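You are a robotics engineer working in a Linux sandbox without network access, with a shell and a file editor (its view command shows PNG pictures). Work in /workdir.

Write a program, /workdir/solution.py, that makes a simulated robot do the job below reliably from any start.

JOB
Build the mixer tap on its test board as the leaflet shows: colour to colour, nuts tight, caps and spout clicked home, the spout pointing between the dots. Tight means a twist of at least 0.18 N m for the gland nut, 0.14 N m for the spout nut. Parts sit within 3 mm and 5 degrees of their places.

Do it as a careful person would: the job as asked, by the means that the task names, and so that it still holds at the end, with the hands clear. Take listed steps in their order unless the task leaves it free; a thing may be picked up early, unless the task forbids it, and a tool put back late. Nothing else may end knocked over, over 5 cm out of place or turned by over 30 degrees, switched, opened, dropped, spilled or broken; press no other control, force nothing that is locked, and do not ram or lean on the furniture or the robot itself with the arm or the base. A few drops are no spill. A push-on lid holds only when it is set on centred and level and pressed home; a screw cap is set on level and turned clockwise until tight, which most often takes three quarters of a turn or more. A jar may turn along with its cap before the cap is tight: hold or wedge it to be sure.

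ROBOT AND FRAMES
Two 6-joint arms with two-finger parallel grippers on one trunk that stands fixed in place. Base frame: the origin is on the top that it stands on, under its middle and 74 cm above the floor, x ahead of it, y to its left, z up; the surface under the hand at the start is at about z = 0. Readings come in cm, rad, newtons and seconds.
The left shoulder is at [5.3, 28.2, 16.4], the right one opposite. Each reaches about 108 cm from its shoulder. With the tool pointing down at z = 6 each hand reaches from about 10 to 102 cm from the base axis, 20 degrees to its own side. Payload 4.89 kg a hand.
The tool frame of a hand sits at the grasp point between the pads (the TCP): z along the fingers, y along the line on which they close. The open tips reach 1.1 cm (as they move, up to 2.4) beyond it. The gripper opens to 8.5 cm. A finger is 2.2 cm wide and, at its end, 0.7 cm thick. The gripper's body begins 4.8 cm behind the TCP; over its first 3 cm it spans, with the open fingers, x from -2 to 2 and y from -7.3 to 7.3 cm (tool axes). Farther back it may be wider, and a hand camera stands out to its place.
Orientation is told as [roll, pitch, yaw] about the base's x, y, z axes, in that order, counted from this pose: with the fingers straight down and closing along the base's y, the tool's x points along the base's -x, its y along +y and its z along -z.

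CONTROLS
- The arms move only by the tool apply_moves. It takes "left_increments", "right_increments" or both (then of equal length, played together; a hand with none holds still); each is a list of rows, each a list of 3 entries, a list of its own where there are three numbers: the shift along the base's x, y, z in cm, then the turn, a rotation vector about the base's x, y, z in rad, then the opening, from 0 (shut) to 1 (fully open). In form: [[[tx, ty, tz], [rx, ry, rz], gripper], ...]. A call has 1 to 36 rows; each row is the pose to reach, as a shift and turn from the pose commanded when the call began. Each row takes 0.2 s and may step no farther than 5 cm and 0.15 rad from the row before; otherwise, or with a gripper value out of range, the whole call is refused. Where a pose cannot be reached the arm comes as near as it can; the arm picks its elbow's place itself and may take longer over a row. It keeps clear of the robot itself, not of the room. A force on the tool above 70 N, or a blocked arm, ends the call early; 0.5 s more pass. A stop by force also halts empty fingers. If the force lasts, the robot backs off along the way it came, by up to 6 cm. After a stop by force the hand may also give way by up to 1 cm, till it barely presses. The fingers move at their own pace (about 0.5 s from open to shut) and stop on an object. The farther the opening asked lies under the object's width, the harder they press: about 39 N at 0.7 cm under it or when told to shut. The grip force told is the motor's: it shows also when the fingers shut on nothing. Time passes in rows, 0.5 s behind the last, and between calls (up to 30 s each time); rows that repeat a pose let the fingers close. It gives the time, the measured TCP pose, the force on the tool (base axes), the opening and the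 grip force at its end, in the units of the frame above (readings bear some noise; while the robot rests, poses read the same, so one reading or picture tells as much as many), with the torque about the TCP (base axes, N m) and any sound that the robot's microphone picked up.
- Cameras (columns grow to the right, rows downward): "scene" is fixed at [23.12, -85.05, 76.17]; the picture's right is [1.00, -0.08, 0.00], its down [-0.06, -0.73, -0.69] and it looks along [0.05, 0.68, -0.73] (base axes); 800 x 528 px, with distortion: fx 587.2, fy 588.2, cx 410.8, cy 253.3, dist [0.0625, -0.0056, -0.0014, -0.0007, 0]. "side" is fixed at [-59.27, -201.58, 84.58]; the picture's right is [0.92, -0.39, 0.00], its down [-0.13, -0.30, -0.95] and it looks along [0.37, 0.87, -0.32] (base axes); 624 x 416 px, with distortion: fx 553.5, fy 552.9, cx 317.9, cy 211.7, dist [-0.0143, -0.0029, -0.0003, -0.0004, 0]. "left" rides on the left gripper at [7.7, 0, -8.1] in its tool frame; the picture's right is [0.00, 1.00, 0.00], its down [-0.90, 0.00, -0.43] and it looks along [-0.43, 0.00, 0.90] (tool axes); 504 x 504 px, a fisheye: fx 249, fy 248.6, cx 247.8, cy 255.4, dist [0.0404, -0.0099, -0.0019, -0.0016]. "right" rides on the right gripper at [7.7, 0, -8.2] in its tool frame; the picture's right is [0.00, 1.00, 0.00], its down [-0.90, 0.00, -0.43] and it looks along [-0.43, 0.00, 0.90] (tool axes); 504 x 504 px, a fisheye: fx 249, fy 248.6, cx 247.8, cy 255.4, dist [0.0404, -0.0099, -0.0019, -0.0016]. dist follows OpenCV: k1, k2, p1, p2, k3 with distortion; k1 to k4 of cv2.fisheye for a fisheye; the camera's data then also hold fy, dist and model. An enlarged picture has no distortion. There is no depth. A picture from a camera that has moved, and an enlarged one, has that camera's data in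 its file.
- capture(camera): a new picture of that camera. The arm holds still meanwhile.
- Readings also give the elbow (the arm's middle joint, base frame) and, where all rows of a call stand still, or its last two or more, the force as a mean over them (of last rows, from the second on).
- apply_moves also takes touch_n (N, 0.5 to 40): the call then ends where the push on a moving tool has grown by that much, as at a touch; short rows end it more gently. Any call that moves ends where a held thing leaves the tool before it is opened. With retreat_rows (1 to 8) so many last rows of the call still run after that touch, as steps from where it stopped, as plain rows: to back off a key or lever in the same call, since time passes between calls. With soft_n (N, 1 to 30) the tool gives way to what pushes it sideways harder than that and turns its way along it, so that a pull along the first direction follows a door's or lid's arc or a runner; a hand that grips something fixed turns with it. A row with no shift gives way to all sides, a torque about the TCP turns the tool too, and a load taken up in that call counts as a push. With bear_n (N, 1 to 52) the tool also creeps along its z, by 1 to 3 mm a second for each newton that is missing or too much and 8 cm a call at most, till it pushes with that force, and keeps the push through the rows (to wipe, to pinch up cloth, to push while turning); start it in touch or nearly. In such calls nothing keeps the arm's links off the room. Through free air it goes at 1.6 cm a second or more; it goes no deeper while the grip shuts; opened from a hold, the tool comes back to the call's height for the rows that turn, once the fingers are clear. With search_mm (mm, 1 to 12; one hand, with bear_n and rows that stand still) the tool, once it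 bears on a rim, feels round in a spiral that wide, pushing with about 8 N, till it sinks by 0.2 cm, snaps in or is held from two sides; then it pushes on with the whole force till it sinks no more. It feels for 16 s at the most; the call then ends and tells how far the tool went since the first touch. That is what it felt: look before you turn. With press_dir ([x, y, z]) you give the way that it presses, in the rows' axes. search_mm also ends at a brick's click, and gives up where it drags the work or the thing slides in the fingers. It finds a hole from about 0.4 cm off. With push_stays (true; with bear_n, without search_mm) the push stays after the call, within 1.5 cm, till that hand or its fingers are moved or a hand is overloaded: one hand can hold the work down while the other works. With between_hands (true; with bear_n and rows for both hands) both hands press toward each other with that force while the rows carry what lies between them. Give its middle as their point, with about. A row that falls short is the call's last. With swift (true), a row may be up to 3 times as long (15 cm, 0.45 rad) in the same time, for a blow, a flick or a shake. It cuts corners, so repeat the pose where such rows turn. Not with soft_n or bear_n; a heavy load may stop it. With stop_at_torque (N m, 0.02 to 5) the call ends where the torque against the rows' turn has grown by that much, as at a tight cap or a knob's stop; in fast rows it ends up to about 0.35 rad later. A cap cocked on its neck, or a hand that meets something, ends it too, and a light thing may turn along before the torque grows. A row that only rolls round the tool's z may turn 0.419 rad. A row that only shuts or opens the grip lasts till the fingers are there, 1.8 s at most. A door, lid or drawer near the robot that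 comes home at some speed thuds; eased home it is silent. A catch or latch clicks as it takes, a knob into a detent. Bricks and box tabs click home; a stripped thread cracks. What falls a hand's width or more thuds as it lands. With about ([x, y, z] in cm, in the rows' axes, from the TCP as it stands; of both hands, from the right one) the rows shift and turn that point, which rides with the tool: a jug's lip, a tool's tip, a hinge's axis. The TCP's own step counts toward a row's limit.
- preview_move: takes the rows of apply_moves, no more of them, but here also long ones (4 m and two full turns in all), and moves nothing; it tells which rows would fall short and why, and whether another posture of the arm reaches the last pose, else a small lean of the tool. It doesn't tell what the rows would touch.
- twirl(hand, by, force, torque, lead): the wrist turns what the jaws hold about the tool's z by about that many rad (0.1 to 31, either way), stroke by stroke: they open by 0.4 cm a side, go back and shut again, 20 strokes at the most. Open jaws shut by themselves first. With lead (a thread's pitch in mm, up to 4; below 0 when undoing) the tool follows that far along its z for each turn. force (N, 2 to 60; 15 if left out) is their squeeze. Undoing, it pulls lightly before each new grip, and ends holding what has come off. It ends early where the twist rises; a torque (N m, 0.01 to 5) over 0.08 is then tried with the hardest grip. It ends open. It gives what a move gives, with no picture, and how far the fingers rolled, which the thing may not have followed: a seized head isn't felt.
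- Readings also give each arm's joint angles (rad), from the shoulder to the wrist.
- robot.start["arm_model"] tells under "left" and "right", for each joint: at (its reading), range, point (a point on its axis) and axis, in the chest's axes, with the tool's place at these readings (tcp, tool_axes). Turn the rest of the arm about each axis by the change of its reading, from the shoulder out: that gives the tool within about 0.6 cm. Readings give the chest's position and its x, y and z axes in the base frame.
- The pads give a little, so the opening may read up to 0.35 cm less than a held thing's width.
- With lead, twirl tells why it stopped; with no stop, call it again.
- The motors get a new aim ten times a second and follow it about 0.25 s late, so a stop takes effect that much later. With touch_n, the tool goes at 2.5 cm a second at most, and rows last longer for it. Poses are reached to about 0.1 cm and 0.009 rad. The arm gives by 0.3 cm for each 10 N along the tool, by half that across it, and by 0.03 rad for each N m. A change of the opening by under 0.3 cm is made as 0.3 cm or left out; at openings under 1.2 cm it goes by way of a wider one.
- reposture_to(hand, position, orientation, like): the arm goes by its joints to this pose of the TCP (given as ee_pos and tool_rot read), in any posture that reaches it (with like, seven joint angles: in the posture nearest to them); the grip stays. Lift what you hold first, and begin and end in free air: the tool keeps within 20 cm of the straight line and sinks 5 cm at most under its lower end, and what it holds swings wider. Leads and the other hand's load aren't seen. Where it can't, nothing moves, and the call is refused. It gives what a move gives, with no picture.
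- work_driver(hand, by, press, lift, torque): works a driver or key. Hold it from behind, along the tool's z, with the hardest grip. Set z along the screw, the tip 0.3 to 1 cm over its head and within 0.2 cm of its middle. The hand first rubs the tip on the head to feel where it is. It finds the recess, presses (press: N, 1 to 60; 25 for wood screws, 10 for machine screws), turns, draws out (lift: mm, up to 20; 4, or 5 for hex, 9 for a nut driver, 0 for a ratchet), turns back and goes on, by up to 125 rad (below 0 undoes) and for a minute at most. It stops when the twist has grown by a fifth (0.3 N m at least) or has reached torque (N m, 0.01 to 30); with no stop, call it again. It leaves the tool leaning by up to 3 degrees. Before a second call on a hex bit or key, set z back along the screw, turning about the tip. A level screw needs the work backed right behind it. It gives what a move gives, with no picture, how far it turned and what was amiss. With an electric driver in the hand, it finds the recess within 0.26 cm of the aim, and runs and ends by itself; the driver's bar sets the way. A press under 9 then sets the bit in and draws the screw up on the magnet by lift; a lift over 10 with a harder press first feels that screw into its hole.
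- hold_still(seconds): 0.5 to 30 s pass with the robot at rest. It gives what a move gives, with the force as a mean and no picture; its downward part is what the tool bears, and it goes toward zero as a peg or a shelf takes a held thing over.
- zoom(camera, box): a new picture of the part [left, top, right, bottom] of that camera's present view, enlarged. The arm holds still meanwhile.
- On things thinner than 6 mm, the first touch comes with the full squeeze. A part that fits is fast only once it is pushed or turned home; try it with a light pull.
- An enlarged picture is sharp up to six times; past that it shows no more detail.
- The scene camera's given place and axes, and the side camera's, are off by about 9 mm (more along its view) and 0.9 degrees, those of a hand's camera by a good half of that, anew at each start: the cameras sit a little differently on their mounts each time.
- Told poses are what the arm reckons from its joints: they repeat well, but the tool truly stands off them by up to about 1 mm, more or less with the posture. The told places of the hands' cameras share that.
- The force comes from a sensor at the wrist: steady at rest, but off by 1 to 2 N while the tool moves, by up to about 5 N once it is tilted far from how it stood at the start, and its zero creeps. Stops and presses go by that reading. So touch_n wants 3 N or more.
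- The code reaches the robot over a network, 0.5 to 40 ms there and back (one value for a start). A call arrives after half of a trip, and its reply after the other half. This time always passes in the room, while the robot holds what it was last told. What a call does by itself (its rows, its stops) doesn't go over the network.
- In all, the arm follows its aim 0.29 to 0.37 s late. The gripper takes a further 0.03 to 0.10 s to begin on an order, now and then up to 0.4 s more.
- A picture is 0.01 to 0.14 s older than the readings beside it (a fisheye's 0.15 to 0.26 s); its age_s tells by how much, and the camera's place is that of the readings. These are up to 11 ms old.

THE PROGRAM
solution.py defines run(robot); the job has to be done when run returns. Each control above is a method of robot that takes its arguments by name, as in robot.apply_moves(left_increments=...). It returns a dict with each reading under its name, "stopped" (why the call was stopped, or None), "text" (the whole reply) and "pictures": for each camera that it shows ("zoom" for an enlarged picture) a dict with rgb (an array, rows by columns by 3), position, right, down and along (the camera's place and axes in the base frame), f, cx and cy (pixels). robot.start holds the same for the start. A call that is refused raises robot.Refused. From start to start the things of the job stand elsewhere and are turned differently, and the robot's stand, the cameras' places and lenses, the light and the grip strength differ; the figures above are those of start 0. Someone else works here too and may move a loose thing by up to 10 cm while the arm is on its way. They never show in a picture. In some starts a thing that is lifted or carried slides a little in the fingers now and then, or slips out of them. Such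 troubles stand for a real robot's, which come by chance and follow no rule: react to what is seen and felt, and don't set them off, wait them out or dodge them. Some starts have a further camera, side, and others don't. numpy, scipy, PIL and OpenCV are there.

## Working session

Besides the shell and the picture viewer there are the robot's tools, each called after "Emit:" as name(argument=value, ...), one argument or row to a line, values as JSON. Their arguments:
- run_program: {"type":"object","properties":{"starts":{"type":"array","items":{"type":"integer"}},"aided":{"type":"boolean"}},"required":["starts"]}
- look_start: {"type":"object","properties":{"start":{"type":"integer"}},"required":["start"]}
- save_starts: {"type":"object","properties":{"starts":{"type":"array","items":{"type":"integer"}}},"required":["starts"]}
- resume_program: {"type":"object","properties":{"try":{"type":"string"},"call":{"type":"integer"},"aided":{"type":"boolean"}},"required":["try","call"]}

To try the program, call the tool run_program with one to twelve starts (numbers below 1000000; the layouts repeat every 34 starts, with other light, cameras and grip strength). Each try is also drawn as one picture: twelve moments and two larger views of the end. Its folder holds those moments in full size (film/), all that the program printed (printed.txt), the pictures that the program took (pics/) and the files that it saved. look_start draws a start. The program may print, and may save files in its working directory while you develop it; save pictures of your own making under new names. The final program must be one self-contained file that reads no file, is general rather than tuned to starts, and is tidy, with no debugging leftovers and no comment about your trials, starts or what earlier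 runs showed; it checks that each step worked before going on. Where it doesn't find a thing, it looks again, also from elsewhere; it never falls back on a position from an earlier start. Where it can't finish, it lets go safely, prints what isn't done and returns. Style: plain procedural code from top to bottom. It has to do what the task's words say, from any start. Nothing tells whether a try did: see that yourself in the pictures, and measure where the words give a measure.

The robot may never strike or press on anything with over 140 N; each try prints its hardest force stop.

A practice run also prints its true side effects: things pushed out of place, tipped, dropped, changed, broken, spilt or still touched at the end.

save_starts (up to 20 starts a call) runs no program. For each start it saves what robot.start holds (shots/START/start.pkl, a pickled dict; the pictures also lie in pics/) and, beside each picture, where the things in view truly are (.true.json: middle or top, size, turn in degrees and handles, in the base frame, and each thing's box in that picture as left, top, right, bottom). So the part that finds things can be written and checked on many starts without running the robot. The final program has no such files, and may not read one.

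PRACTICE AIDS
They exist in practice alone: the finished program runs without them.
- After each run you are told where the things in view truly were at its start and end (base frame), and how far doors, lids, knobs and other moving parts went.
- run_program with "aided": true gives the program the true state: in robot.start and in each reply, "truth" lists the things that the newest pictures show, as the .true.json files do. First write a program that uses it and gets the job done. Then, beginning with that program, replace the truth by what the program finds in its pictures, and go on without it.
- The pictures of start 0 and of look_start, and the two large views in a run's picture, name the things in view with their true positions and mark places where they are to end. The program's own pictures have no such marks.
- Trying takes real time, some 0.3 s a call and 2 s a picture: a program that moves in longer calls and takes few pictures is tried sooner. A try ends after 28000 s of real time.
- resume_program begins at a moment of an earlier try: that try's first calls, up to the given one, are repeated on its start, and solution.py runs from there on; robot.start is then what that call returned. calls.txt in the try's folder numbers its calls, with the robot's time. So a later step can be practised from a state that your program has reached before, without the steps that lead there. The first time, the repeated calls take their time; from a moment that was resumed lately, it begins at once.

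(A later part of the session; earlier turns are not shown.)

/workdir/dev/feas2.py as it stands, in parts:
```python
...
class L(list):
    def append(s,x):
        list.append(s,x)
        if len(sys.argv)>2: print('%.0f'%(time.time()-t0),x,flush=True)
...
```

Emit:
run_program(
  starts=[79,80,81,82,83,84,85,86,88,89,90,91],
)

```text
start 79: the program ran to its end; ended at 1654 s after 871 calls; force stops 0; side effects: none; picture: runs/066_start79/film.png
truly, at the start (base frame, cm): mixer body middle [21.0, 42.2, 3.1], turned 117.0 degrees; wall rose middle [51.4, -2.0, 0.8], turned -85.0 degrees; union seal middle [29.1, -21.4, 0.4], turned 97.0 degrees; red cartridge middle [26.9, -40.8, 3.5], turned 30.0 degrees; valve cover middle [51.0, 26.0, 1.0], turned 60.0 degrees; cross lever middle [41.5, 0.7, 0.9], turned -79.0 degrees; wall rose middle [13.9, -24.7, 0.8], turned -140.0 degrees; union seal middle [34.4, -24.6, 0.4], turned 76.0 degrees; blue cartridge middle [40.2, -33.3, 3.5], turned -112.0 degrees; valve cover middle [47.5, 5.9, 1.0], turned -91.0 degrees; cross lever middle [39.1, -16.2, 0.9], turned 88.0 degrees; spout bush middle [50.7, -17.1, 1.6], turned -65.0 degrees; spout ring middle [45.5, -27.4, 0.4], turned 60.0 degrees; gland nut middle [40.1, 14.7, 0.7], turned -67.0 degrees; red index cap middle [37.7, 30.6, 0.6], turned -65.0 degrees; gland nut middle [23.2, 23.7, 0.7], turned -65.0 degrees
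truly, at the end (base frame, cm): mixer body middle [31.5, 5.0, 6.7], turned -89.0 degrees; wall rose middle [31.5, -2.5, 2.6], turned -115.0 degrees; union seal middle [31.5, 12.5, 5.4], turned 108.0 degrees; red cartridge middle [31.4, 12.5, 10.5], turned 75.0 degrees; valve cover middle [31.6, -2.5, 10.5], turned 75.0 degrees; cross lever middle [31.7, -2.5, 12.4], turned -90.0 degrees; wall rose middle [31.4, 12.5, 2.6], turned -96.0 degrees; union seal middle [31.5, -2.5, 5.4], turned 93.0 degrees; blue cartridge middle [31.6, -2.5, 10.5], turned -67.0 degrees; valve cover middle [31.4, 12.5, 10.5], turned -76.0 degrees; cross lever middle [31.4, 12.5, 12.4], turned 90.0 degrees; spout bush middle [31.5, 5.0, 9.0], turned -35.0 degrees; spout ring middle [31.5, 5.0, 10.2], turned 109.0 degrees; gland nut middle [31.6, -2.5, 9.9], turned 148.0 degrees; red index cap middle [31.4, 12.5, 14.0], turned -64.0 degrees; gland nut middle [31.4, 12.5, 9.9], turned -92.0 degrees
The tap is built.

start 80: the program ran to its end; ended at 1876 s after 938 calls; force stops 0; side effects: none; picture: runs/066_start80/film.png
truly, at the start (base frame, cm): mixer body middle [18.4, 25.7, 3.1], turned -87.0 degrees; wall rose middle [36.4, -16.0, 0.8], turned 9.0 degrees; union seal middle [28.8, -13.4, 0.4], turned 58.0 degrees; red cartridge middle [41.8, -23.6, 3.5], turned 69.0 degrees; valve cover middle [26.6, 53.4, 1.0], turned 55.0 degrees; cross lever middle [28.4, -5.4, 0.9], turned 151.0 degrees; wall rose middle [10.0, -24.6, 0.8], turned 177.0 degrees; union seal middle [45.0, -2.6, 0.4], turned 82.0 degrees; blue cartridge middle [24.6, -33.4, 3.5], turned 154.0 degrees; valve cover middle [39.4, 24.9, 1.0], turned -78.0 degrees; cross lever middle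 [48.0, 21.1, 0.9], turned 110.0 degrees; spout bush middle [46.6, -9.6, 1.6], turned 23.0 degrees; spout ring middle [16.0, 5.0, 0.4], turned -23.0 degrees; gland nut middle [29.1, 37.1, 0.7], turned -88.0 degrees; red index cap middle [43.3, 37.4, 0.6], turned -90.0 degrees; gland nut middle [37.1, 33.4, 0.7], turned -76.0 degrees
truly, at the end (base frame, cm): mixer body middle [31.5, 15.0, 6.7], turned -90.0 degrees; wall rose middle [31.5, 7.5, 2.6], turned 23.0 degrees; union seal middle [31.6, 22.5, 5.4], turned 103.0 degrees; red cartridge middle [31.6, 22.5, 10.5], turned 113.0 degrees; valve cover middle [31.5, 7.5, 10.5], turned -34.0 degrees; cross lever middle [31.6, 7.5, 12.4], turned 90.0 degrees; wall rose middle [31.6, 22.5, 2.6], turned -123.0 degrees; union seal middle [31.6, 7.5, 5.4], turned 101.0 degrees; blue cartridge middle [31.5, 7.4, 10.5], turned -177.0 degrees; valve cover middle [31.6, 22.5, 10.5], turned 177.0 degrees; cross lever middle [31.6, 22.5, 12.4], turned 90.0 degrees; spout bush middle [31.6, 15.0, 9.0], turned 53.0 degrees; spout ring middle [31.6, 14.9, 10.2], turned -28.0 degrees; gland nut middle [31.5, 7.5, 9.9], turned -119.0 degrees; red index cap middle [31.6, 22.5, 14.0], turned -120.0 degrees; gland nut middle [31.5, 22.5, 9.9], turned -117.0 degrees
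The tap is built.

start 81: the program ran to its end; ended at 1805 s after 914 calls; force stops 0; side effects: none; picture: runs/066_start81/film.png
truly, at the start (base frame, cm): mixer body middle [14.4, 26.4, 3.1], turned -158.0 degrees; wall rose middle [22.7, 7.9, 0.8], turned -158.0 degrees; union seal middle [47.9, 0.1, 0.4], turned 140.0 degrees; red cartridge middle [38.0, 0.9, 3.5], turned 131.0 degrees; valve cover middle [48.0, 38.2, 1.0], turned -4.0 degrees; cross lever middle [44.1, 27.6, 0.9], turned -15.0 degrees; wall rose middle [34.8, -15.2, 0.8], turned -97.0 degrees; union seal middle [45.8, -12.9, 0.4], turned -139.0 degrees; blue cartridge middle [30.6, -8.5, 3.5], turned -62.0 degrees; valve cover middle [36.2, 52.6, 1.0], turned -100.0 degrees; cross lever middle [55.0, -23.9, 0.9], turned -18.0 degrees; spout bush middle [13.6, -33.7, 1.6], turned -86.0 degrees; spout ring middle [42.2, -35.3, 0.4], turned 101.0 degrees; gland nut middle [23.7, 39.4, 0.7], turned -60.0 degrees; red index cap middle [33.3, 38.1, 0.6], turned -95.0 degrees; gland nut middle [23.0, 47.3, 0.7], turned -20.0 degrees
truly, at the end (base frame, cm): mixer body middle [31.5, 15.0, 6.7], turned -91.0 degrees; wall rose middle [31.5, 7.5, 2.6], turned 172.0 degrees; union seal middle [31.6, 22.5, 5.4], turned 153.0 degrees; red cartridge middle [31.6, 22.6, 10.5], turned 176.0 degrees; valve cover middle [31.6, 22.5, 10.5], turned -49.0 degrees; cross lever middle [31.6, 22.6, 12.4], turned -90.0 degrees; wall rose middle [31.5, 22.5, 2.6], turned -82.0 degrees; union seal middle [31.6, 7.5, 5.4], turned -124.0 degrees; blue cartridge middle [31.5, 7.5, 10.5], turned -48.0 degrees; valve cover middle [31.5, 7.5, 10.5], turned 171.0 degrees; cross lever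 middle [31.5, 7.6, 12.4], turned -90.0 degrees; spout bush middle [31.5, 15.0, 9.0], turned 18.0 degrees; spout ring middle [31.5, 15.0, 10.2], turned 105.0 degrees; gland nut middle [31.6, 22.5, 9.9], turned -91.0 degrees; red index cap middle [31.6, 22.6, 14.0], turned -49.0 degrees; gland nut middle [31.4, 7.5, 9.9], turned -127.0 degrees
The tap is built.

start 82: the program ran to its end; ended at 2315 s after 1260 calls; force stops 0; side effects: none; picture: runs/066_start82/film.png
truly, at the start (base frame, cm): mixer body middle [21.7, 30.4, 3.1], turned -116.0 degrees; wall rose middle [47.4, 0.4, 0.8], turned -177.0 degrees; union seal middle [34.9, -26.5, 0.4], turned 83.0 degrees; red cartridge middle [19.6, 10.1, 3.5], turned 158.0 degrees; valve cover middle [44.0, 34.7, 1.0], turned 173.0 degrees; cross lever middle [13.1, -13.3, 0.9], turned -48.0 degrees; wall rose middle [12.5, 0.6, 0.8], turned 167.0 degrees; union seal middle [50.5, -16.9, 0.4], turned 174.0 degrees; blue cartridge middle [18.9, -15.3, 3.5], turned -4.0 degrees; valve cover middle [39.3, 7.2, 1.0], turned -118.0 degrees; cross lever middle [44.8, -37.0, 0.9], turned -18.0 degrees; spout bush middle [15.6, -26.2, 1.6], turned 55.0 degrees; spout ring middle [21.0, -35.1, 0.4], turned 157.0 degrees; gland nut middle [34.8, 26.0, 0.7], turned -95.0 degrees; red index cap middle [40.4, 29.3, 0.6], turned -117.0 degrees; gland nut middle [34.1, 34.5, 0.7], turned -83.0 degrees
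truly, at the end (base frame, cm): mixer body middle [31.5, 5.0, 6.7], turned -90.0 degrees; wall rose middle [31.5, 12.5, 2.6], turned 168.0 degrees; union seal middle [31.6, 12.5, 5.4], turned 113.0 degrees; red cartridge middle [31.6, 12.4, 10.5], turned 87.0 degrees; valve cover middle [31.6, 12.4, 10.5], turned 119.0 degrees; cross lever middle [31.5, -2.5, 12.4], turned -89.0 degrees; wall rose middle [31.5, -2.5, 2.6], turned -88.0 degrees; union seal middle [31.6, -2.5, 5.4], turned 128.0 degrees; blue cartridge middle [31.5, -2.5, 10.5], turned -4.0 degrees; valve cover middle [31.6, -2.5, 10.5], turned 18.0 degrees; cross lever middle [31.6, 12.4, 12.4], turned -90.0 degrees; spout bush middle [31.6, 4.9, 9.0], turned 85.0 degrees; spout ring middle [31.6, 5.0, 10.2], turned -48.0 degrees; gland nut middle [31.5, -2.5, 9.9], turned -107.0 degrees; red index cap middle [31.6, 12.4, 14.0], turned -148.0 degrees; gland nut middle [31.6, 12.5, 9.9], turned -137.0 degrees
The tap is built.

start 83: the program ran to its end; ended at 1771 s after 886 calls; force stops 0; side effects: none; picture: runs/066_start83/film.png
truly, at the start (base frame, cm): mixer body middle [13.6, 27.3, 3.1], turned -138.0 degrees; wall rose middle [21.9, -5.1, 0.8], turned -22.0 degrees; union seal middle [16.9, -21.9, 0.4], turned -104.0 degrees; red cartridge middle [22.9, -38.1, 3.5], turned 73.0 degrees; valve cover middle [22.3, 7.0, 1.0], turned 61.0 degrees; cross lever middle [59.4, -36.2, 0.9], turned 78.0 degrees; wall rose middle [39.3, -27.8, 0.8], turned -95.0 degrees; union seal middle [4.8, -20.5, 0.4], turned 118.0 degrees; blue cartridge middle [43.1, -6.4, 3.5], turned -113.0 degrees; valve cover middle [34.8, 34.2, 1.0], turned 93.0 degrees; cross lever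 middle [42.1, 0.9, 0.9], turned 62.0 degrees; spout bush middle [18.4, -41.5, 1.6], turned -108.0 degrees; spout ring middle [23.5, -32.1, 0.4], turned 59.0 degrees; gland nut middle [35.0, 17.7, 0.7], turned -20.0 degrees; red index cap middle [44.3, 21.9, 0.6], turned -121.0 degrees; gland nut middle [34.2, 25.1, 0.7], turned -100.0 degrees
truly, at the end (base frame, cm): mixer body middle [31.5, 0.0, 6.7], turned -91.0 degrees; wall rose middle [31.5, -7.5, 2.6], turned -66.0 degrees; union seal middle [31.6, 7.5, 5.4], turned -77.0 degrees; red cartridge middle [31.6, 7.5, 10.5], turned 103.0 degrees; valve cover middle [31.4, -7.4, 10.5], turned 17.0 degrees; cross lever middle [31.5, -7.4, 12.4], turned 90.0 degrees; wall rose middle [31.5, 7.5, 2.6], turned -81.0 degrees; union seal middle [31.5, -7.5, 5.4], turned 147.0 degrees; blue cartridge middle [31.5, -7.5, 10.5], turned -114.0 degrees; valve cover middle [31.6, 7.5, 10.5], turned 18.0 degrees; cross lever middle [31.6, 7.5, 12.4], turned 90.0 degrees; spout bush middle [31.6, 0.0, 9.0], turned 27.0 degrees; spout ring middle [31.6, 0.0, 10.2], turned 42.0 degrees; gland nut middle [31.4, -7.5, 9.9], turned 32.0 degrees; red index cap middle [31.6, 7.5, 14.0], turned -121.0 degrees; gland nut middle [31.6, 7.5, 9.9], turned -83.0 degrees
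The tap is built.

start 84: the program ran to its end; ended at 4790 s after 1355 calls; force stops 0; side effects: tap body on the floor; picture: runs/066_start84/film.png
truly, at the start (base frame, cm): mixer body middle [35.3, 50.8, 3.1], turned 173.0 degrees; wall rose middle [18.4, -41.7, 0.8], turned -67.0 degrees; union seal middle [22.6, -31.2, 0.4], turned -71.0 degrees; red cartridge middle [19.2, -4.8, 3.5], turned 63.0 degrees; valve cover middle [48.6, 26.1, 1.0], turned -120.0 degrees; cross lever middle [35.4, -45.0, 0.9], turned -161.0 degrees; wall rose middle [38.9, -28.1, 0.8], turned 150.0 degrees; union seal middle [43.8, -41.1, 0.4], turned -150.0 degrees; blue cartridge middle [19.0, -15.9, 3.5], turned 170.0 degrees; valve cover middle [46.9, -3.9, 1.0], turned -171.0 degrees; cross lever middle [23.2, -21.7, 0.9], turned -161.0 degrees; spout bush middle [50.0, -39.4, 1.6], turned -120.0 degrees; spout ring middle [44.6, -20.2, 0.4], turned 136.0 degrees; gland nut middle [19.7, 11.2, 0.7], turned -153.0 degrees; red index cap middle [34.2, 25.1, 0.6], turned -98.0 degrees; gland nut middle [46.4, 9.1, 0.7], turned -129.0 degrees
truly, at the end (base frame, cm): mixer body middle [52.4, 75.7, -72.1], turned 152.0 degrees; wall rose middle [31.5, -12.5, 2.6], turned 54.0 degrees; union seal middle [31.6, 2.5, 5.4], turned -42.0 degrees; red cartridge middle [19.2, -4.8, 3.5], turned 63.0 degrees; valve cover middle [48.6, 26.1, 1.0], turned -120.0 degrees; cross lever middle [35.4, -45.0, 0.9], turned -161.0 degrees; wall rose middle [31.5, 2.5, 2.6], turned 164.0 degrees; union seal middle [31.6, -12.5, 5.4], turned -104.0 degrees; blue cartridge middle [19.0, -15.9, 3.5], turned 170.0 degrees; valve cover middle [46.9, -3.9, 1.0],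 turned -171.0 degrees; cross lever middle [23.2, -21.7, 0.9], turned -161.0 degrees; spout bush middle [50.0, -39.4, 1.6], turned -120.0 degrees; spout ring middle [44.6, -20.2, 0.4], turned 136.0 degrees; gland nut middle [19.7, 11.2, 0.7], turned -153.0 degrees; red index cap middle [34.2, 25.1, 0.6], turned -98.0 degrees; gland nut middle [46.4, 9.1, 0.7], turned -129.0 degrees
Not fitted: mixer body, cartridge, cartridge, gland nut, gland nut, spout bush, spout ring, spout nut, valve cover, valve cover, cross lever, cross lever, index cap, index cap, spout

start 85: the program ran to its end; ended at 1753 s after 905 calls; force stops 0; side effects: none; picture: runs/066_start85/film.png
truly, at the start (base frame, cm): mixer body middle [50.3, 41.0, 3.1], turned 12.0 degrees; wall rose middle [12.1, -27.5, 0.8], turned -133.0 degrees; union seal middle [38.6, -12.9, 0.4], turned 156.0 degrees; red cartridge middle [34.5, -19.8, 3.5], turned -23.0 degrees; valve cover middle [47.9, 22.9, 1.0], turned -69.0 degrees; cross lever middle [39.8, 15.4, 0.9], turned 86.0 degrees; wall rose middle [20.2, -44.4, 0.8], turned -88.0 degrees; union seal middle [55.2, -15.6, 0.4], turned 52.0 degrees; blue cartridge middle [20.4, -5.7, 3.5], turned 80.0 degrees; valve cover middle [49.0, 11.2, 1.0], turned -36.0 degrees; cross lever middle [52.7, -25.7, 0.9], turned -173.0 degrees; spout bush middle [34.1, -14.5, 1.6], turned 180.0 degrees; spout ring middle [23.3, -14.0, 0.4], turned -163.0 degrees; gland nut middle [25.7, 24.5, 0.7], turned -45.0 degrees; red index cap middle [37.5, 34.1, 0.6], turned -100.0 degrees; gland nut middle [27.4, 31.4, 0.7], turned 91.0 degrees
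truly, at the end (base frame, cm): mixer body middle [31.5, 5.0, 6.7], turned -91.0 degrees; wall rose middle [31.5, 12.4, 2.6], turned -88.0 degrees; union seal middle [31.6, 12.5, 5.4], turned 110.0 degrees; red cartridge middle [31.6, 12.5, 10.5], turned 21.0 degrees; valve cover middle [31.6, 12.5, 10.5], turned -39.0 degrees; cross lever middle [31.5, -2.6, 12.4], turned 90.0 degrees; wall rose middle [31.5, -2.5, 2.6], turned 18.0 degrees; union seal middle [31.5, -2.5, 5.4], turned 96.0 degrees; blue cartridge middle [31.4, -2.6, 10.5], turned 94.0 degrees; valve cover middle [31.5, -2.6, 10.5], turned 9.0 degrees; cross lever middle [31.7, 12.4, 12.4], turned -90.0 degrees; spout bush middle [31.5, 5.0, 9.0], turned 119.0 degrees; spout ring middle [31.6, 5.0, 10.2], turned -141.0 degrees; gland nut middle [31.4, -2.5, 9.9], turned -105.0 degrees; red index cap middle [31.6, 12.5, 14.0], turned -99.0 degrees; gland nut middle [31.6, 12.5, 9.9], turned 60.0 degrees
The tap is built.

start 86: the program ran to its end; ended at 1911 s after 1021 calls; force stops 0; side effects: none; picture: runs/066_start86/film.png
truly, at the start (base frame, cm): mixer body middle [48.8, 27.8, 3.1], turned 77.0 degrees; wall rose middle [44.4, -27.6, 0.8], turned -150.0 degrees; union seal middle [19.6, -3.6, 0.4], turned 9.0 degrees; red cartridge middle [41.6, -3.4, 3.5], turned 2.0 degrees; valve cover middle [20.2, 38.5, 1.0], turned -67.0 degrees; cross lever middle [46.2, 12.2, 0.9], turned 132.0 degrees; wall rose middle [23.0, -12.6, 0.8], turned -4.0 degrees; union seal middle [28.9, -38.2, 0.4], turned -31.0 degrees; blue cartridge middle [38.6, -46.1, 3.5], turned 55.0 degrees; valve cover middle [13.6, 25.1, 1.0], turned 93.0 degrees; cross lever middle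 [30.0, -24.6, 0.9], turned 89.0 degrees; spout bush middle [36.4, -14.3, 1.6], turned 108.0 degrees; spout ring middle [53.9, -28.0, 0.4], turned -65.0 degrees; gland nut middle [32.5, 23.5, 0.7], turned -98.0 degrees; red index cap middle [37.2, 35.7, 0.6], turned -73.0 degrees; gland nut middle [27.9, 35.5, 0.7], turned -54.0 degrees
truly, at the end (base frame, cm): mixer body middle [31.5, 5.0, 6.7], turned -90.0 degrees; wall rose middle [31.5, 12.5, 2.6], turned -120.0 degrees; union seal middle [31.5, -2.6, 5.4], turned 27.0 degrees; red cartridge middle [31.5, 12.5, 10.5], turned 17.0 degrees; valve cover middle [31.4, -2.5, 10.5], turned -156.0 degrees; cross lever middle [31.5, 12.5, 12.4], turned 90.0 degrees; wall rose middle [31.5, -2.5, 2.6], turned 56.0 degrees; union seal middle [31.5, 12.5, 5.4], turned 15.0 degrees; blue cartridge middle [31.4, -2.5, 10.5], turned 130.0 degrees; valve cover middle [31.5, 12.5, 10.5], turned 78.0 degrees; cross lever middle [31.4, -2.5, 12.4], turned 90.0 degrees; spout bush middle [31.5, 5.0, 9.0], turned 137.0 degrees; spout ring middle [31.5, 5.0, 10.2], turned -28.0 degrees; gland nut middle [31.4, -2.5, 9.9], turned -109.0 degrees; red index cap middle [31.5, 12.5, 14.0], turned -73.0 degrees; gland nut middle [31.5, 12.5, 9.9], turned -20.0 degrees
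The tap is built.

start 88: the program ran to its end; ended at 1866 s after 954 calls; force stops 0; side effects: none; picture: runs/066_start88/film.png
truly, at the start (base frame, cm): mixer body middle [12.6, 18.7, 3.1], turned -65.0 degrees; wall rose middle [39.3, -15.0, 0.8], turned -70.0 degrees; union seal middle [17.6, -35.2, 0.4], turned -93.0 degrees; red cartridge middle [38.6, -1.3, 3.5], turned -90.0 degrees; valve cover middle [35.7, 42.0, 1.0], turned 174.0 degrees; cross lever middle [4.6, -12.2, 0.9], turned 99.0 degrees; wall rose middle [36.7, -44.5, 0.8], turned 99.0 degrees; union seal middle [11.6, -31.5, 0.4], turned -69.0 degrees; blue cartridge middle [26.0, -53.0, 3.5], turned 12.0 degrees; valve cover middle [52.2, 21.8, 1.0], turned 160.0 degrees; cross lever middle [30.2, -25.1, 0.9], turned -7.0 degrees; spout bush middle [34.3, -33.9, 1.6], turned -76.0 degrees; spout ring middle [42.5, -31.2, 0.4], turned -145.0 degrees; gland nut middle [31.2, -1.7, 0.7], turned -146.0 degrees; red index cap middle [39.2, 6.9, 0.6], turned -60.0 degrees; gland nut middle [26.2, 20.7, 0.7], turned -92.0 degrees
truly, at the end (base frame, cm): mixer body middle [21.5, -10.1, 6.7], turned -90.0 degrees; wall rose middle [21.5, -2.5, 2.6], turned -85.0 degrees; union seal middle [21.5, -2.5, 5.4], turned -13.0 degrees; red cartridge middle [21.6, -2.6, 10.5], turned -106.0 degrees; valve cover middle [21.5, -17.6, 10.5], turned -142.0 degrees; cross lever middle [21.6, -17.5, 12.4], turned 90.0 degrees; wall rose middle [21.5, -17.5, 2.6], turned 98.0 degrees; union seal middle [21.5, -17.5, 5.4], turned -23.0 degrees; blue cartridge middle [21.5, -17.6, 10.5], turned 71.0 degrees; valve cover middle [21.5, -2.6, 10.5], turned 117.0 degrees; cross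 lever middle [21.6, -2.6, 12.4], turned 90.0 degrees; spout bush middle [21.5, -10.1, 9.0], turned -17.0 degrees; spout ring middle [21.5, -10.1, 10.2], turned -3.0 degrees; gland nut middle [21.5, -17.6, 9.9], turned -176.0 degrees; red index cap middle [21.6, -2.6, 14.0], turned -45.0 degrees; gland nut middle [21.5, -2.6, 9.9], turned -152.0 degrees
The tap is built.

start 89: the program ran to its end; ended at 1780 s after 880 calls; force stops 0; side effects: none; picture: runs/066_start89/film.png
truly, at the start (base frame, cm): mixer body middle [16.9, 16.6, 3.1], turned -60.0 degrees; wall rose middle [26.2, -39.4, 0.8], turned -89.0 degrees; union seal middle [34.6, -38.4, 0.4], turned -111.0 degrees; red cartridge middle [44.1, -31.5, 3.5], turned -133.0 degrees; valve cover middle [34.3, 5.8, 1.0], turned 86.0 degrees; cross lever middle [9.0, -10.4, 0.9], turned -58.0 degrees; wall rose middle [42.5, -25.0, 0.8], turned -173.0 degrees; union seal middle [20.2, -24.5, 0.4], turned -35.0 degrees; blue cartridge middle [14.4, -3.7, 3.5], turned -143.0 degrees; valve cover middle [13.5, 31.6, 1.0], turned 131.0 degrees; cross lever middle [15.2, -34.5, 0.9], turned 93.0 degrees; spout bush middle [43.2, -13.4, 1.6], turned 151.0 degrees; spout ring middle [34.8, -28.0, 0.4], turned 53.0 degrees; gland nut middle [27.4, 15.7, 0.7], turned -90.0 degrees; red index cap middle [43.6, 19.6, 0.6], turned 110.0 degrees; gland nut middle [28.3, 24.3, 0.7], turned -89.0 degrees
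truly, at the end (base frame, cm): mixer body middle [26.5, -5.0, 6.7], turned -90.0 degrees; wall rose middle [26.5, -12.5, 2.6], turned -73.0 degrees; union seal middle [26.6, -12.5, 5.4], turned -104.0 degrees; red cartridge middle [26.5, 2.4, 10.5], turned -87.0 degrees; valve cover middle [26.5, 2.5, 10.5], turned -49.0 degrees; cross lever middle [26.5, 2.5, 12.4], turned -90.0 degrees; wall rose middle [26.5, 2.5, 2.6], turned 172.0 degrees; union seal middle [26.6, 2.5, 5.4], turned -20.0 degrees; blue cartridge middle [26.6, -12.5, 10.5], turned 128.0 degrees; valve cover middle [26.6, -12.5, 10.5], turned 41.0 degrees; cross lever middle [26.6, -12.5, 12.4], turned 91.0 degrees; spout bush middle [26.6, -5.0, 9.0], turned 167.0 degrees; spout ring middle [26.5, -5.1, 10.2], turned 90.0 degrees; gland nut middle [26.6, -12.5, 9.9], turned -121.0 degrees; red index cap middle [26.5, 2.4, 14.0], turned 80.0 degrees; gland nut middle [26.4, 2.5, 9.9], turned -99.0 degrees
The tap is built.

start 90: the program ran to its end; ended at 1765 s after 887 calls; force stops 0; side effects: none; picture: runs/066_start90/film.png
truly, at the start (base frame, cm): mixer body middle [19.3, 18.7, 3.1], turned 80.0 degrees; wall rose middle [21.9, 3.4, 0.8], turned 46.0 degrees; union seal middle [34.5, -21.6, 0.4], turned 71.0 degrees; red cartridge middle [41.7, -3.5, 3.5], turned -142.0 degrees; valve cover middle [49.1, 51.8, 1.0], turned -152.0 degrees; cross lever middle [50.1, -27.0, 0.9], turned 123.0 degrees; wall rose middle [8.0, -21.9, 0.8], turned -159.0 degrees; union seal middle [21.8, -8.1, 0.4], turned -147.0 degrees; blue cartridge middle [26.8, -29.2, 3.5], turned -95.0 degrees; valve cover middle [15.9, 51.8, 1.0], turned 33.0 degrees; cross lever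 middle [34.1, -14.2, 0.9], turned 158.0 degrees; spout bush middle [34.2, -4.6, 1.6], turned -147.0 degrees; spout ring middle [50.4, -7.2, 0.4], turned 70.0 degrees; gland nut middle [25.8, 39.4, 0.7], turned -82.0 degrees; red index cap middle [46.9, 35.7, 0.6], turned -81.0 degrees; gland nut middle [32.5, 41.3, 0.7], turned -54.0 degrees
truly, at the end (base frame, cm): mixer body middle [31.5, 15.0, 6.7], turned -91.0 degrees; wall rose middle [31.5, 7.5, 2.6], turned 16.0 degrees; union seal middle [31.5, 7.5, 5.4], turned 89.0 degrees; red cartridge middle [31.6, 22.5, 10.5], turned -127.0 degrees; valve cover middle [31.6, 22.4, 10.5], turned 132.0 degrees; cross lever middle [31.6, 22.4, 12.4], turned 90.0 degrees; wall rose middle [31.5, 22.4, 2.6], turned -99.0 degrees; union seal middle [31.5, 22.5, 5.4], turned -101.0 degrees; blue cartridge middle [31.5, 7.4, 10.5], turned -67.0 degrees; valve cover middle [31.5, 7.4, 10.5], turned 108.0 degrees; cross lever middle [31.5, 7.4, 12.4], turned 90.0 degrees; spout bush middle [31.6, 15.0, 9.0], turned -178.0 degrees; spout ring middle [31.6, 15.0, 10.2], turned 99.0 degrees; gland nut middle [31.4, 7.5, 9.9], turned -104.0 degrees; red index cap middle [31.6, 22.5, 14.0], turned -111.0 degrees; gland nut middle [31.6, 22.5, 9.9], turned -99.0 degrees
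The tap is built.

start 91: the program ran to its end; ended at 2019 s after 961 calls; force stops 0; side effects: none; picture: runs/066_start91/film.png
truly, at the start (base frame, cm): mixer body middle [13.4, 21.8, 3.1], turned 111.0 degrees; wall rose middle [55.3, -34.3, 0.8], turned 33.0 degrees; union seal middle [42.6, -29.3, 0.4], turned 170.0 degrees; red cartridge middle [17.5, -43.4, 3.5], turned 137.0 degrees; valve cover middle [55.2, 25.4, 1.0], turned -153.0 degrees; cross lever middle [34.3, -26.1, 0.9], turned -61.0 degrees; wall rose middle [13.6, -16.0, 0.8], turned 80.0 degrees; union seal middle [18.0, -34.1, 0.4], turned 151.0 degrees; blue cartridge middle [29.4, -49.6, 3.5], turned -117.0 degrees; valve cover middle [48.1, 17.5, 1.0], turned 89.0 degrees; cross lever middle [33.9, -38.4, 0.9], turned -114.0 degrees; spout bush middle [45.0, -21.7, 1.6], turned -155.0 degrees; spout ring middle [15.9, -28.7, 0.4], turned -42.0 degrees; gland nut middle [22.8, 4.1, 0.7], turned -97.0 degrees; red index cap middle [34.1, 20.5, 0.6], turned -87.0 degrees; gland nut middle [25.6, 23.8, 0.7], turned -95.0 degrees
truly, at the end (base frame, cm): mixer body middle [31.5, -5.0, 6.7], turned -89.0 degrees; wall rose middle [31.5, -12.5, 2.6], turned -27.0 degrees; union seal middle [31.5, 2.5, 5.4], turned -160.0 degrees; red cartridge middle [31.4, 2.5, 10.5], turned -87.0 degrees; valve cover middle [31.4, 2.5, 10.5], turned -150.0 degrees; cross lever middle [31.4, 2.5, 12.4], turned -90.0 degrees; wall rose middle [31.5, 2.4, 2.6], turned 148.0 degrees; union seal middle [31.6, -12.5, 5.4], turned -150.0 degrees; blue cartridge middle [31.6, -12.5, 10.5], turned -42.0 degrees; valve cover middle [31.6, -12.5, 10.5], turned 89.0 degrees;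 cross lever middle [31.6, -12.5, 12.4], turned -90.0 degrees; spout bush middle [31.5, -5.0, 9.0], turned -124.0 degrees; spout ring middle [31.5, -5.0, 10.2], turned -71.0 degrees; gland nut middle [31.6, -12.5, 9.9], turned -82.0 degrees; red index cap middle [31.4, 2.5, 14.0], turned -117.0 degrees; gland nut middle [31.4, 2.5, 9.9], turned -119.0 degrees
The tap is built.
```

View /workdir/runs/066_start84/film.png

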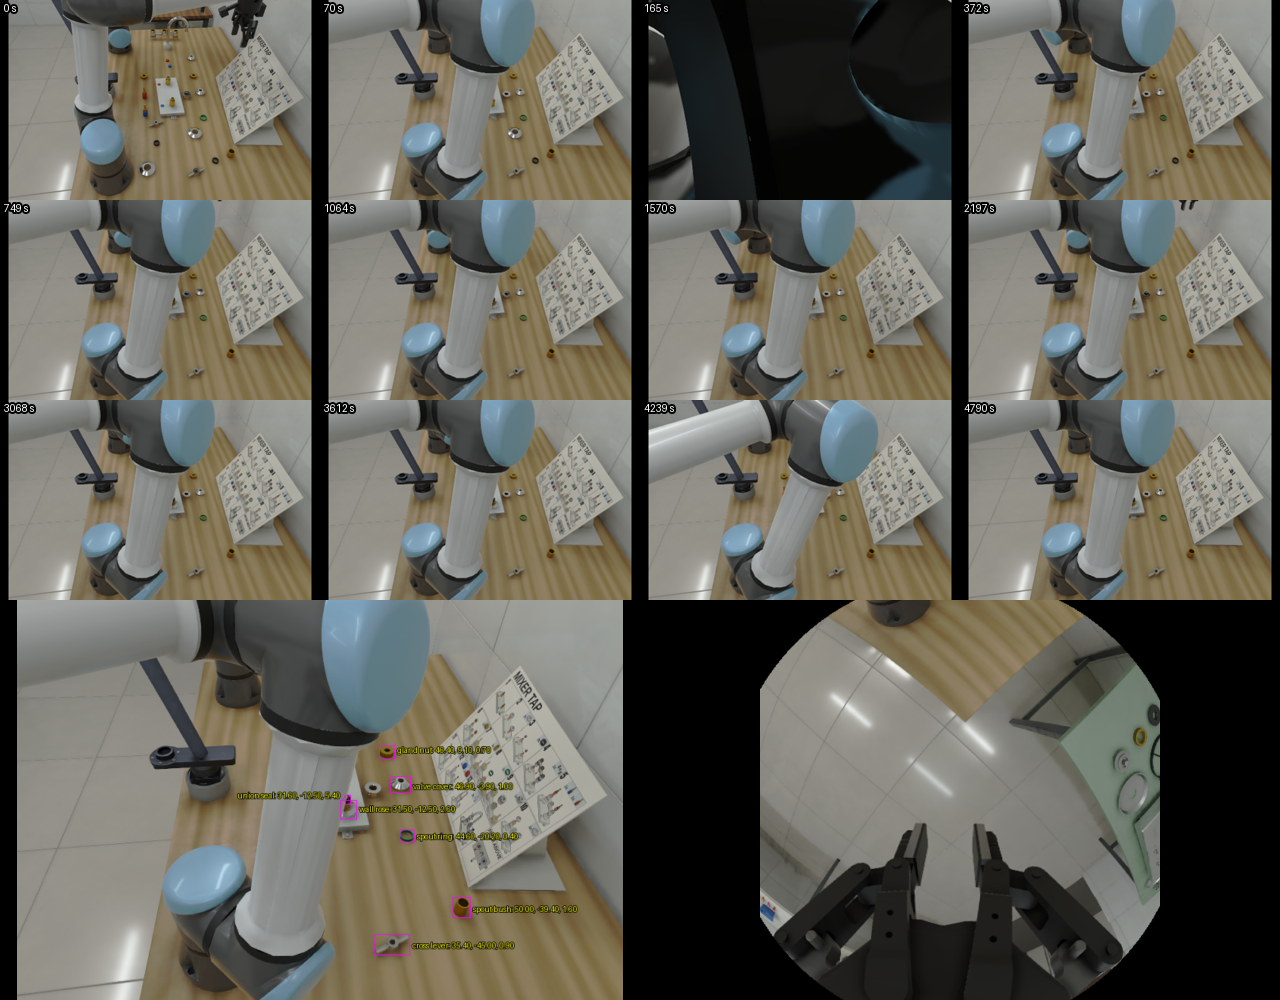

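```bash
cd /workdir; cp solution.py keep/solution_066.py; for s in 79 80 81 82 83 84 85 86 88 89 90 91; do echo "== $s"; head -c 700 runs/066_start$s/printed.txt; done; ls runs/066_start84 | head; head -5 runs/066_start84/calls.txt | cut -c1-300
```

```text
== 79
The tap is built.
== 80
The tap is built.
== 81
The tap is built.
== 82
The tap is built.
== 83
The tap is built.
== 84
Not fitted: mixer body, cartridge, cartridge, gland nut, gland nut, spout bush, spout ring, spout nut, valve cover, valve cover, cross lever, cross lever, index cap, index cap, spout
== 85
The tap is built.
== 86
The tap is built.
== 88
The tap is built.
== 89
The tap is built.
== 90
The tap is built.
== 91
The tap is built.
calls.txt
film
film.png
pics
printed.txt
solution.py
1 1.9 s apply_moves
2 3.8 s apply_moves
3 5.3 s apply_moves
4 7.2 s apply_moves
5 7.2 s preview_move
```

```bash
cd /workdir && ls runs/066_start84/pics | grep png | wc -l; ls runs/066_start84/pics | grep png | head -130 | tr '\n' ' '; echo; grep -v preview runs/066_start84/calls.txt | awk '$1>190 && $1<330' | awk '{printf "%s:%s:%s ", $1,$2,substr($4,1,4)}'; cat dev/show.py
```

```text
461
000_left.png 000_right.png 000_scene.png 000_side.png 011_zoom.png 012_zoom.png 013_zoom.png 014_zoom.png 015_zoom.png 016_zoom.png 019_zoom.png 030_zoom.png 031_zoom.png 032_zoom.png 033_zoom.png 037_zoom.png 038_zoom.png 039_zoom.png 040_zoom.png 044_zoom.png 045_zoom.png 046_zoom.png 047_zoom.png 051_zoom.png 052_zoom.png 053_zoom.png 054_zoom.png 066_zoom.png 067_zoom.png 068_zoom.png 069_zoom.png 073_zoom.png 074_zoom.png 075_zoom.png 076_zoom.png 080_zoom.png 081_zoom.png 082_zoom.png 083_zoom.png 087_zoom.png 088_zoom.png 089_zoom.png 090_zoom.png 095_zoom.png 099_zoom.png 1001_zoom.png 1004_zoom.png 1007_zoom.png 1010_zoom.png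 1013_zoom.png 1016_zoom.png 1019_zoom.png 1022_zoom.png 1025_zoom.png 1028_zoom.png 102_zoom.png 1031_zoom.png 1035_zoom.png 1038_zoom.png 1041_zoom.png 1044_zoom.png 1045_zoom.png 1046_zoom.png 1047_zoom.png 1051_zoom.png 1054_zoom.png 1057_zoom.png 1060_zoom.png 1063_zoom.png 1066_zoom.png 1069_zoom.png 106_zoom.png 1072_zoom.png 1075_zoom.png 1080_zoom.png 1083_zoom.png 1086_zoom.png 1089_zoom.png 1092_zoom.png 1095_zoom.png 1099_zoom.png 109_zoom.png 1100_zoom.png 1101_zoom.png 1102_zoom.png 1105_zoom.png 1108_zoom.png 1111_zoom.png 1114_zoom.png 1117_zoom.png 1120_zoom.png 1124_zoom.png 1127_zoom.png 1130_zoom.png 1133_zoom.png 1136_zoom.png 1139_zoom.png 113_zoom.png 1143_zoom.png 1144_zoom.png 1145_zoom.png 1146_zoom.png 1150_zoom.png 1153_zoom.png 1156_zoom.png 1159_zoom.png 1162_zoom.png 1165_zoom.png 1169_zoom.png 116_zoom.png 1172_zoom.png 1175_zoom.png 1179_zoom.png 1180_zoom.png 1181_zoom.png 1182_zoom.png 1185_zoom.png 1188_zoom.png 1191_zoom.png 1194_zoom.png 1197_zoom.png 1200_zoom.png 1203_zoom.png 1206_zoom.png 1209_zoom.png 120_zoom.png 1212_zoom.png 1215_zoom.png 1218_zoom.png 1223_zoom.png 
191:348.1:appl 192:351.4:appl 193:353.1:appl 194:355.1:appl 196:359.1:appl 197:359.1:zoom 199:361.6:appl 200:361.7:zoom 202:366.8:appl 203:368.7:appl 206:371.9:appl 207:371.9:zoom 209:377.9:appl 210:377.9:zoom 212:380.3:appl 213:380.3:zoom 214:381.7:appl 215:384.0:appl 216:385.9:appl 217:387.6:appl 218:389.3:appl 219:391.2:appl 221:397.1:appl 222:397.2:zoom 223:398.8:appl 224:400.7:appl 225:402.4:appl 226:404.2:appl 227:405.9:appl 229:408.1:appl 230:411.0:appl 231:412.1:appl 232:413.2:appl 233:414.3:appl 234:415.4:appl 235:416.4:appl 236:417.5:appl 237:418.6:appl 238:419.7:appl 239:420.8:appl 240:422.7:appl 241:424.4:appl 242:426.1:appl 244:428.6:appl 245:428.7:zoom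 247:431.2:appl 248:431.2:zoom 250:437.2:appl 251:442.3:appl 252:447.6:appl 253:449.3:appl 256:454.5:appl 257:459.6:appl 258:465.7:appl 259:465.7:zoom 261:471.1:appl 262:471.1:zoom 264:474.3:appl 265:474.4:zoom 266:475.7:appl 267:478.0:appl 268:479.7:appl 269:481.6:appl 271:486.8:appl 272:486.8:zoom 273:488.4:appl 274:490.3:appl 275:492.0:appl 276:493.9:appl 277:495.8:appl 279:498.0:appl 280:500.9:appl 281:502.0:appl 282:503.1:appl 283:504.2:appl 284:505.3:appl 285:506.4:appl 286:507.5:appl 287:508.6:appl 288:509.7:appl 289:510.8:appl 290:512.7:appl 291:514.4:appl 292:516.3:appl 294:519.0:appl 295:519.0:zoom 297:521.6:appl 298:521.6:zoom 300:526.9:appl 301:532.0:appl 302:535.9:appl 303:553.8:appl 306:559.0:appl 307:564.1:appl 308:569.2:appl 309:573.5:appl 310:573.5:zoom 312:577.3:appl 313:577.3:zoom 315:582.5:appl 316:585.0:appl 317:585.0:zoom 319:589.0:appl 320:589.1:zoom 321:590.6:appl 322:594.1:appl 323:595.8:appl 324:598.3:appl 326:600.9:appl 327:602.5:appl 328:605.0:appl 329:606.5:appl # show.py cols width run: ids... run: ids...   (id, a-b, suffix r = raw)
from lib import *
ims=[]
for a in sys.argv[3:]:
    if a.endswith(':'): name=a[:-1]; D=loadrun(name.replace('/','_start')); continue
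    raw=a.endswith('r'); a=a.rstrip('r'); r=[int(x) for x in a.split('-')]
    for i in range(r[0],min(r[-1]+1,len(D['pics']))):
        p=D['pics'][i]; f=p['fits'][-1:]
        ims.append(overlay(p,[] if raw else [x[:2] for x in f],f"{name} p{i} [{p['call']}] {p['tag']} "+(f'{f[0][2]:.2f}' if f else '')))
mont(ims,'/workdir/pics/m.jpg',int(sys.argv[1]),int(sys.argv[2]))
```

```bash
cd /workdir && grep -v preview runs/066_start84/calls.txt | awk '$1>=319 && $1<420' | awk '{printf "%s:%s:%s ", $1,$2,substr($4,1,4)}'; cat > dev/raw.py <<'E'
# raw.py cols width run from to  -> pics/m.jpg of the plain run's pictures
import sys,glob,os,cv2,numpy as np
cols,w,run,a,b=int(sys.argv[1]),int(sys.argv[2]),sys.argv[3].replace('/','_start'),int(sys.argv[4]),int(sys.argv[5])
fs=sorted((int(os.path.basename(f).split('_')[0]),f) for f in glob.glob(f'/workdir/runs/{run}/pics/*.png'))
if a<0: fs=fs[a:(b or None)]
else: fs=[x for x in fs if a<=x[0]<=b]
ims=[]
for n,f in fs:
    im=cv2.resize(cv2.imread(f),(w,w),interpolation=cv2.INTER_AREA); cv2.putText(im,str(n),(3,14),0,0.5,(0,0,255),1); ims.append(im)
while len(ims)%cols: ims.append(0*ims[0])
cv2.imwrite('/workdir/pics/m.jpg',np.vstack([np.hstack(ims[i:i+cols]) for i in range(0,len(ims),cols)]))
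E
python dev/raw.py 6 230 066/84 309 410
```

```text
319:589.0:appl 320:589.1:zoom 321:590.6:appl 322:594.1:appl 323:595.8:appl 324:598.3:appl 326:600.9:appl 327:602.5:appl 328:605.0:appl 329:606.5:appl 331:610.7:appl 332:610.7:zoom 334:614.7:appl 335:614.7:zoom 337:618.5:appl 338:618.5:zoom 340:623.0:appl 341:623.1:zoom 343:657.2:appl 344:657.2:zoom 346:661.3:appl 347:661.3:zoom 349:665.0:appl 350:665.1:zoom 352:669.6:appl 353:669.6:zoom 355:703.4:appl 356:703.4:zoom 358:707.2:appl 359:707.2:zoom 361:711.1:appl 362:711.1:zoom 364:714.9:appl 365:714.9:zoom 367:719.4:appl 368:719.4:zoom 370:753.8:appl 371:753.8:zoom 373:756.4:appl 374:756.4:zoom 376:760.2:appl 377:760.2:zoom 379:764.8:appl 380:764.8:zoom 382:798.3:appl 383:798.3:zoom 385:802.0:appl 386:802.1:zoom 388:806.6:appl 389:806.6:zoom 391:840.6:appl 392:840.6:zoom 394:844.4:appl 395:844.4:zoom 397:848.9:appl 398:849.0:zoom 400:884.5:appl 401:884.5:zoom 403:888.3:appl 404:888.4:zoom 406:891.9:appl 407:891.9:zoom 409:897.3:appl 410:897.3:zoom 412:929.8:appl 413:929.8:zoom 415:933.6:appl 416:933.6:zoom 418:938.0:appl 419:938.0:zoom 
```

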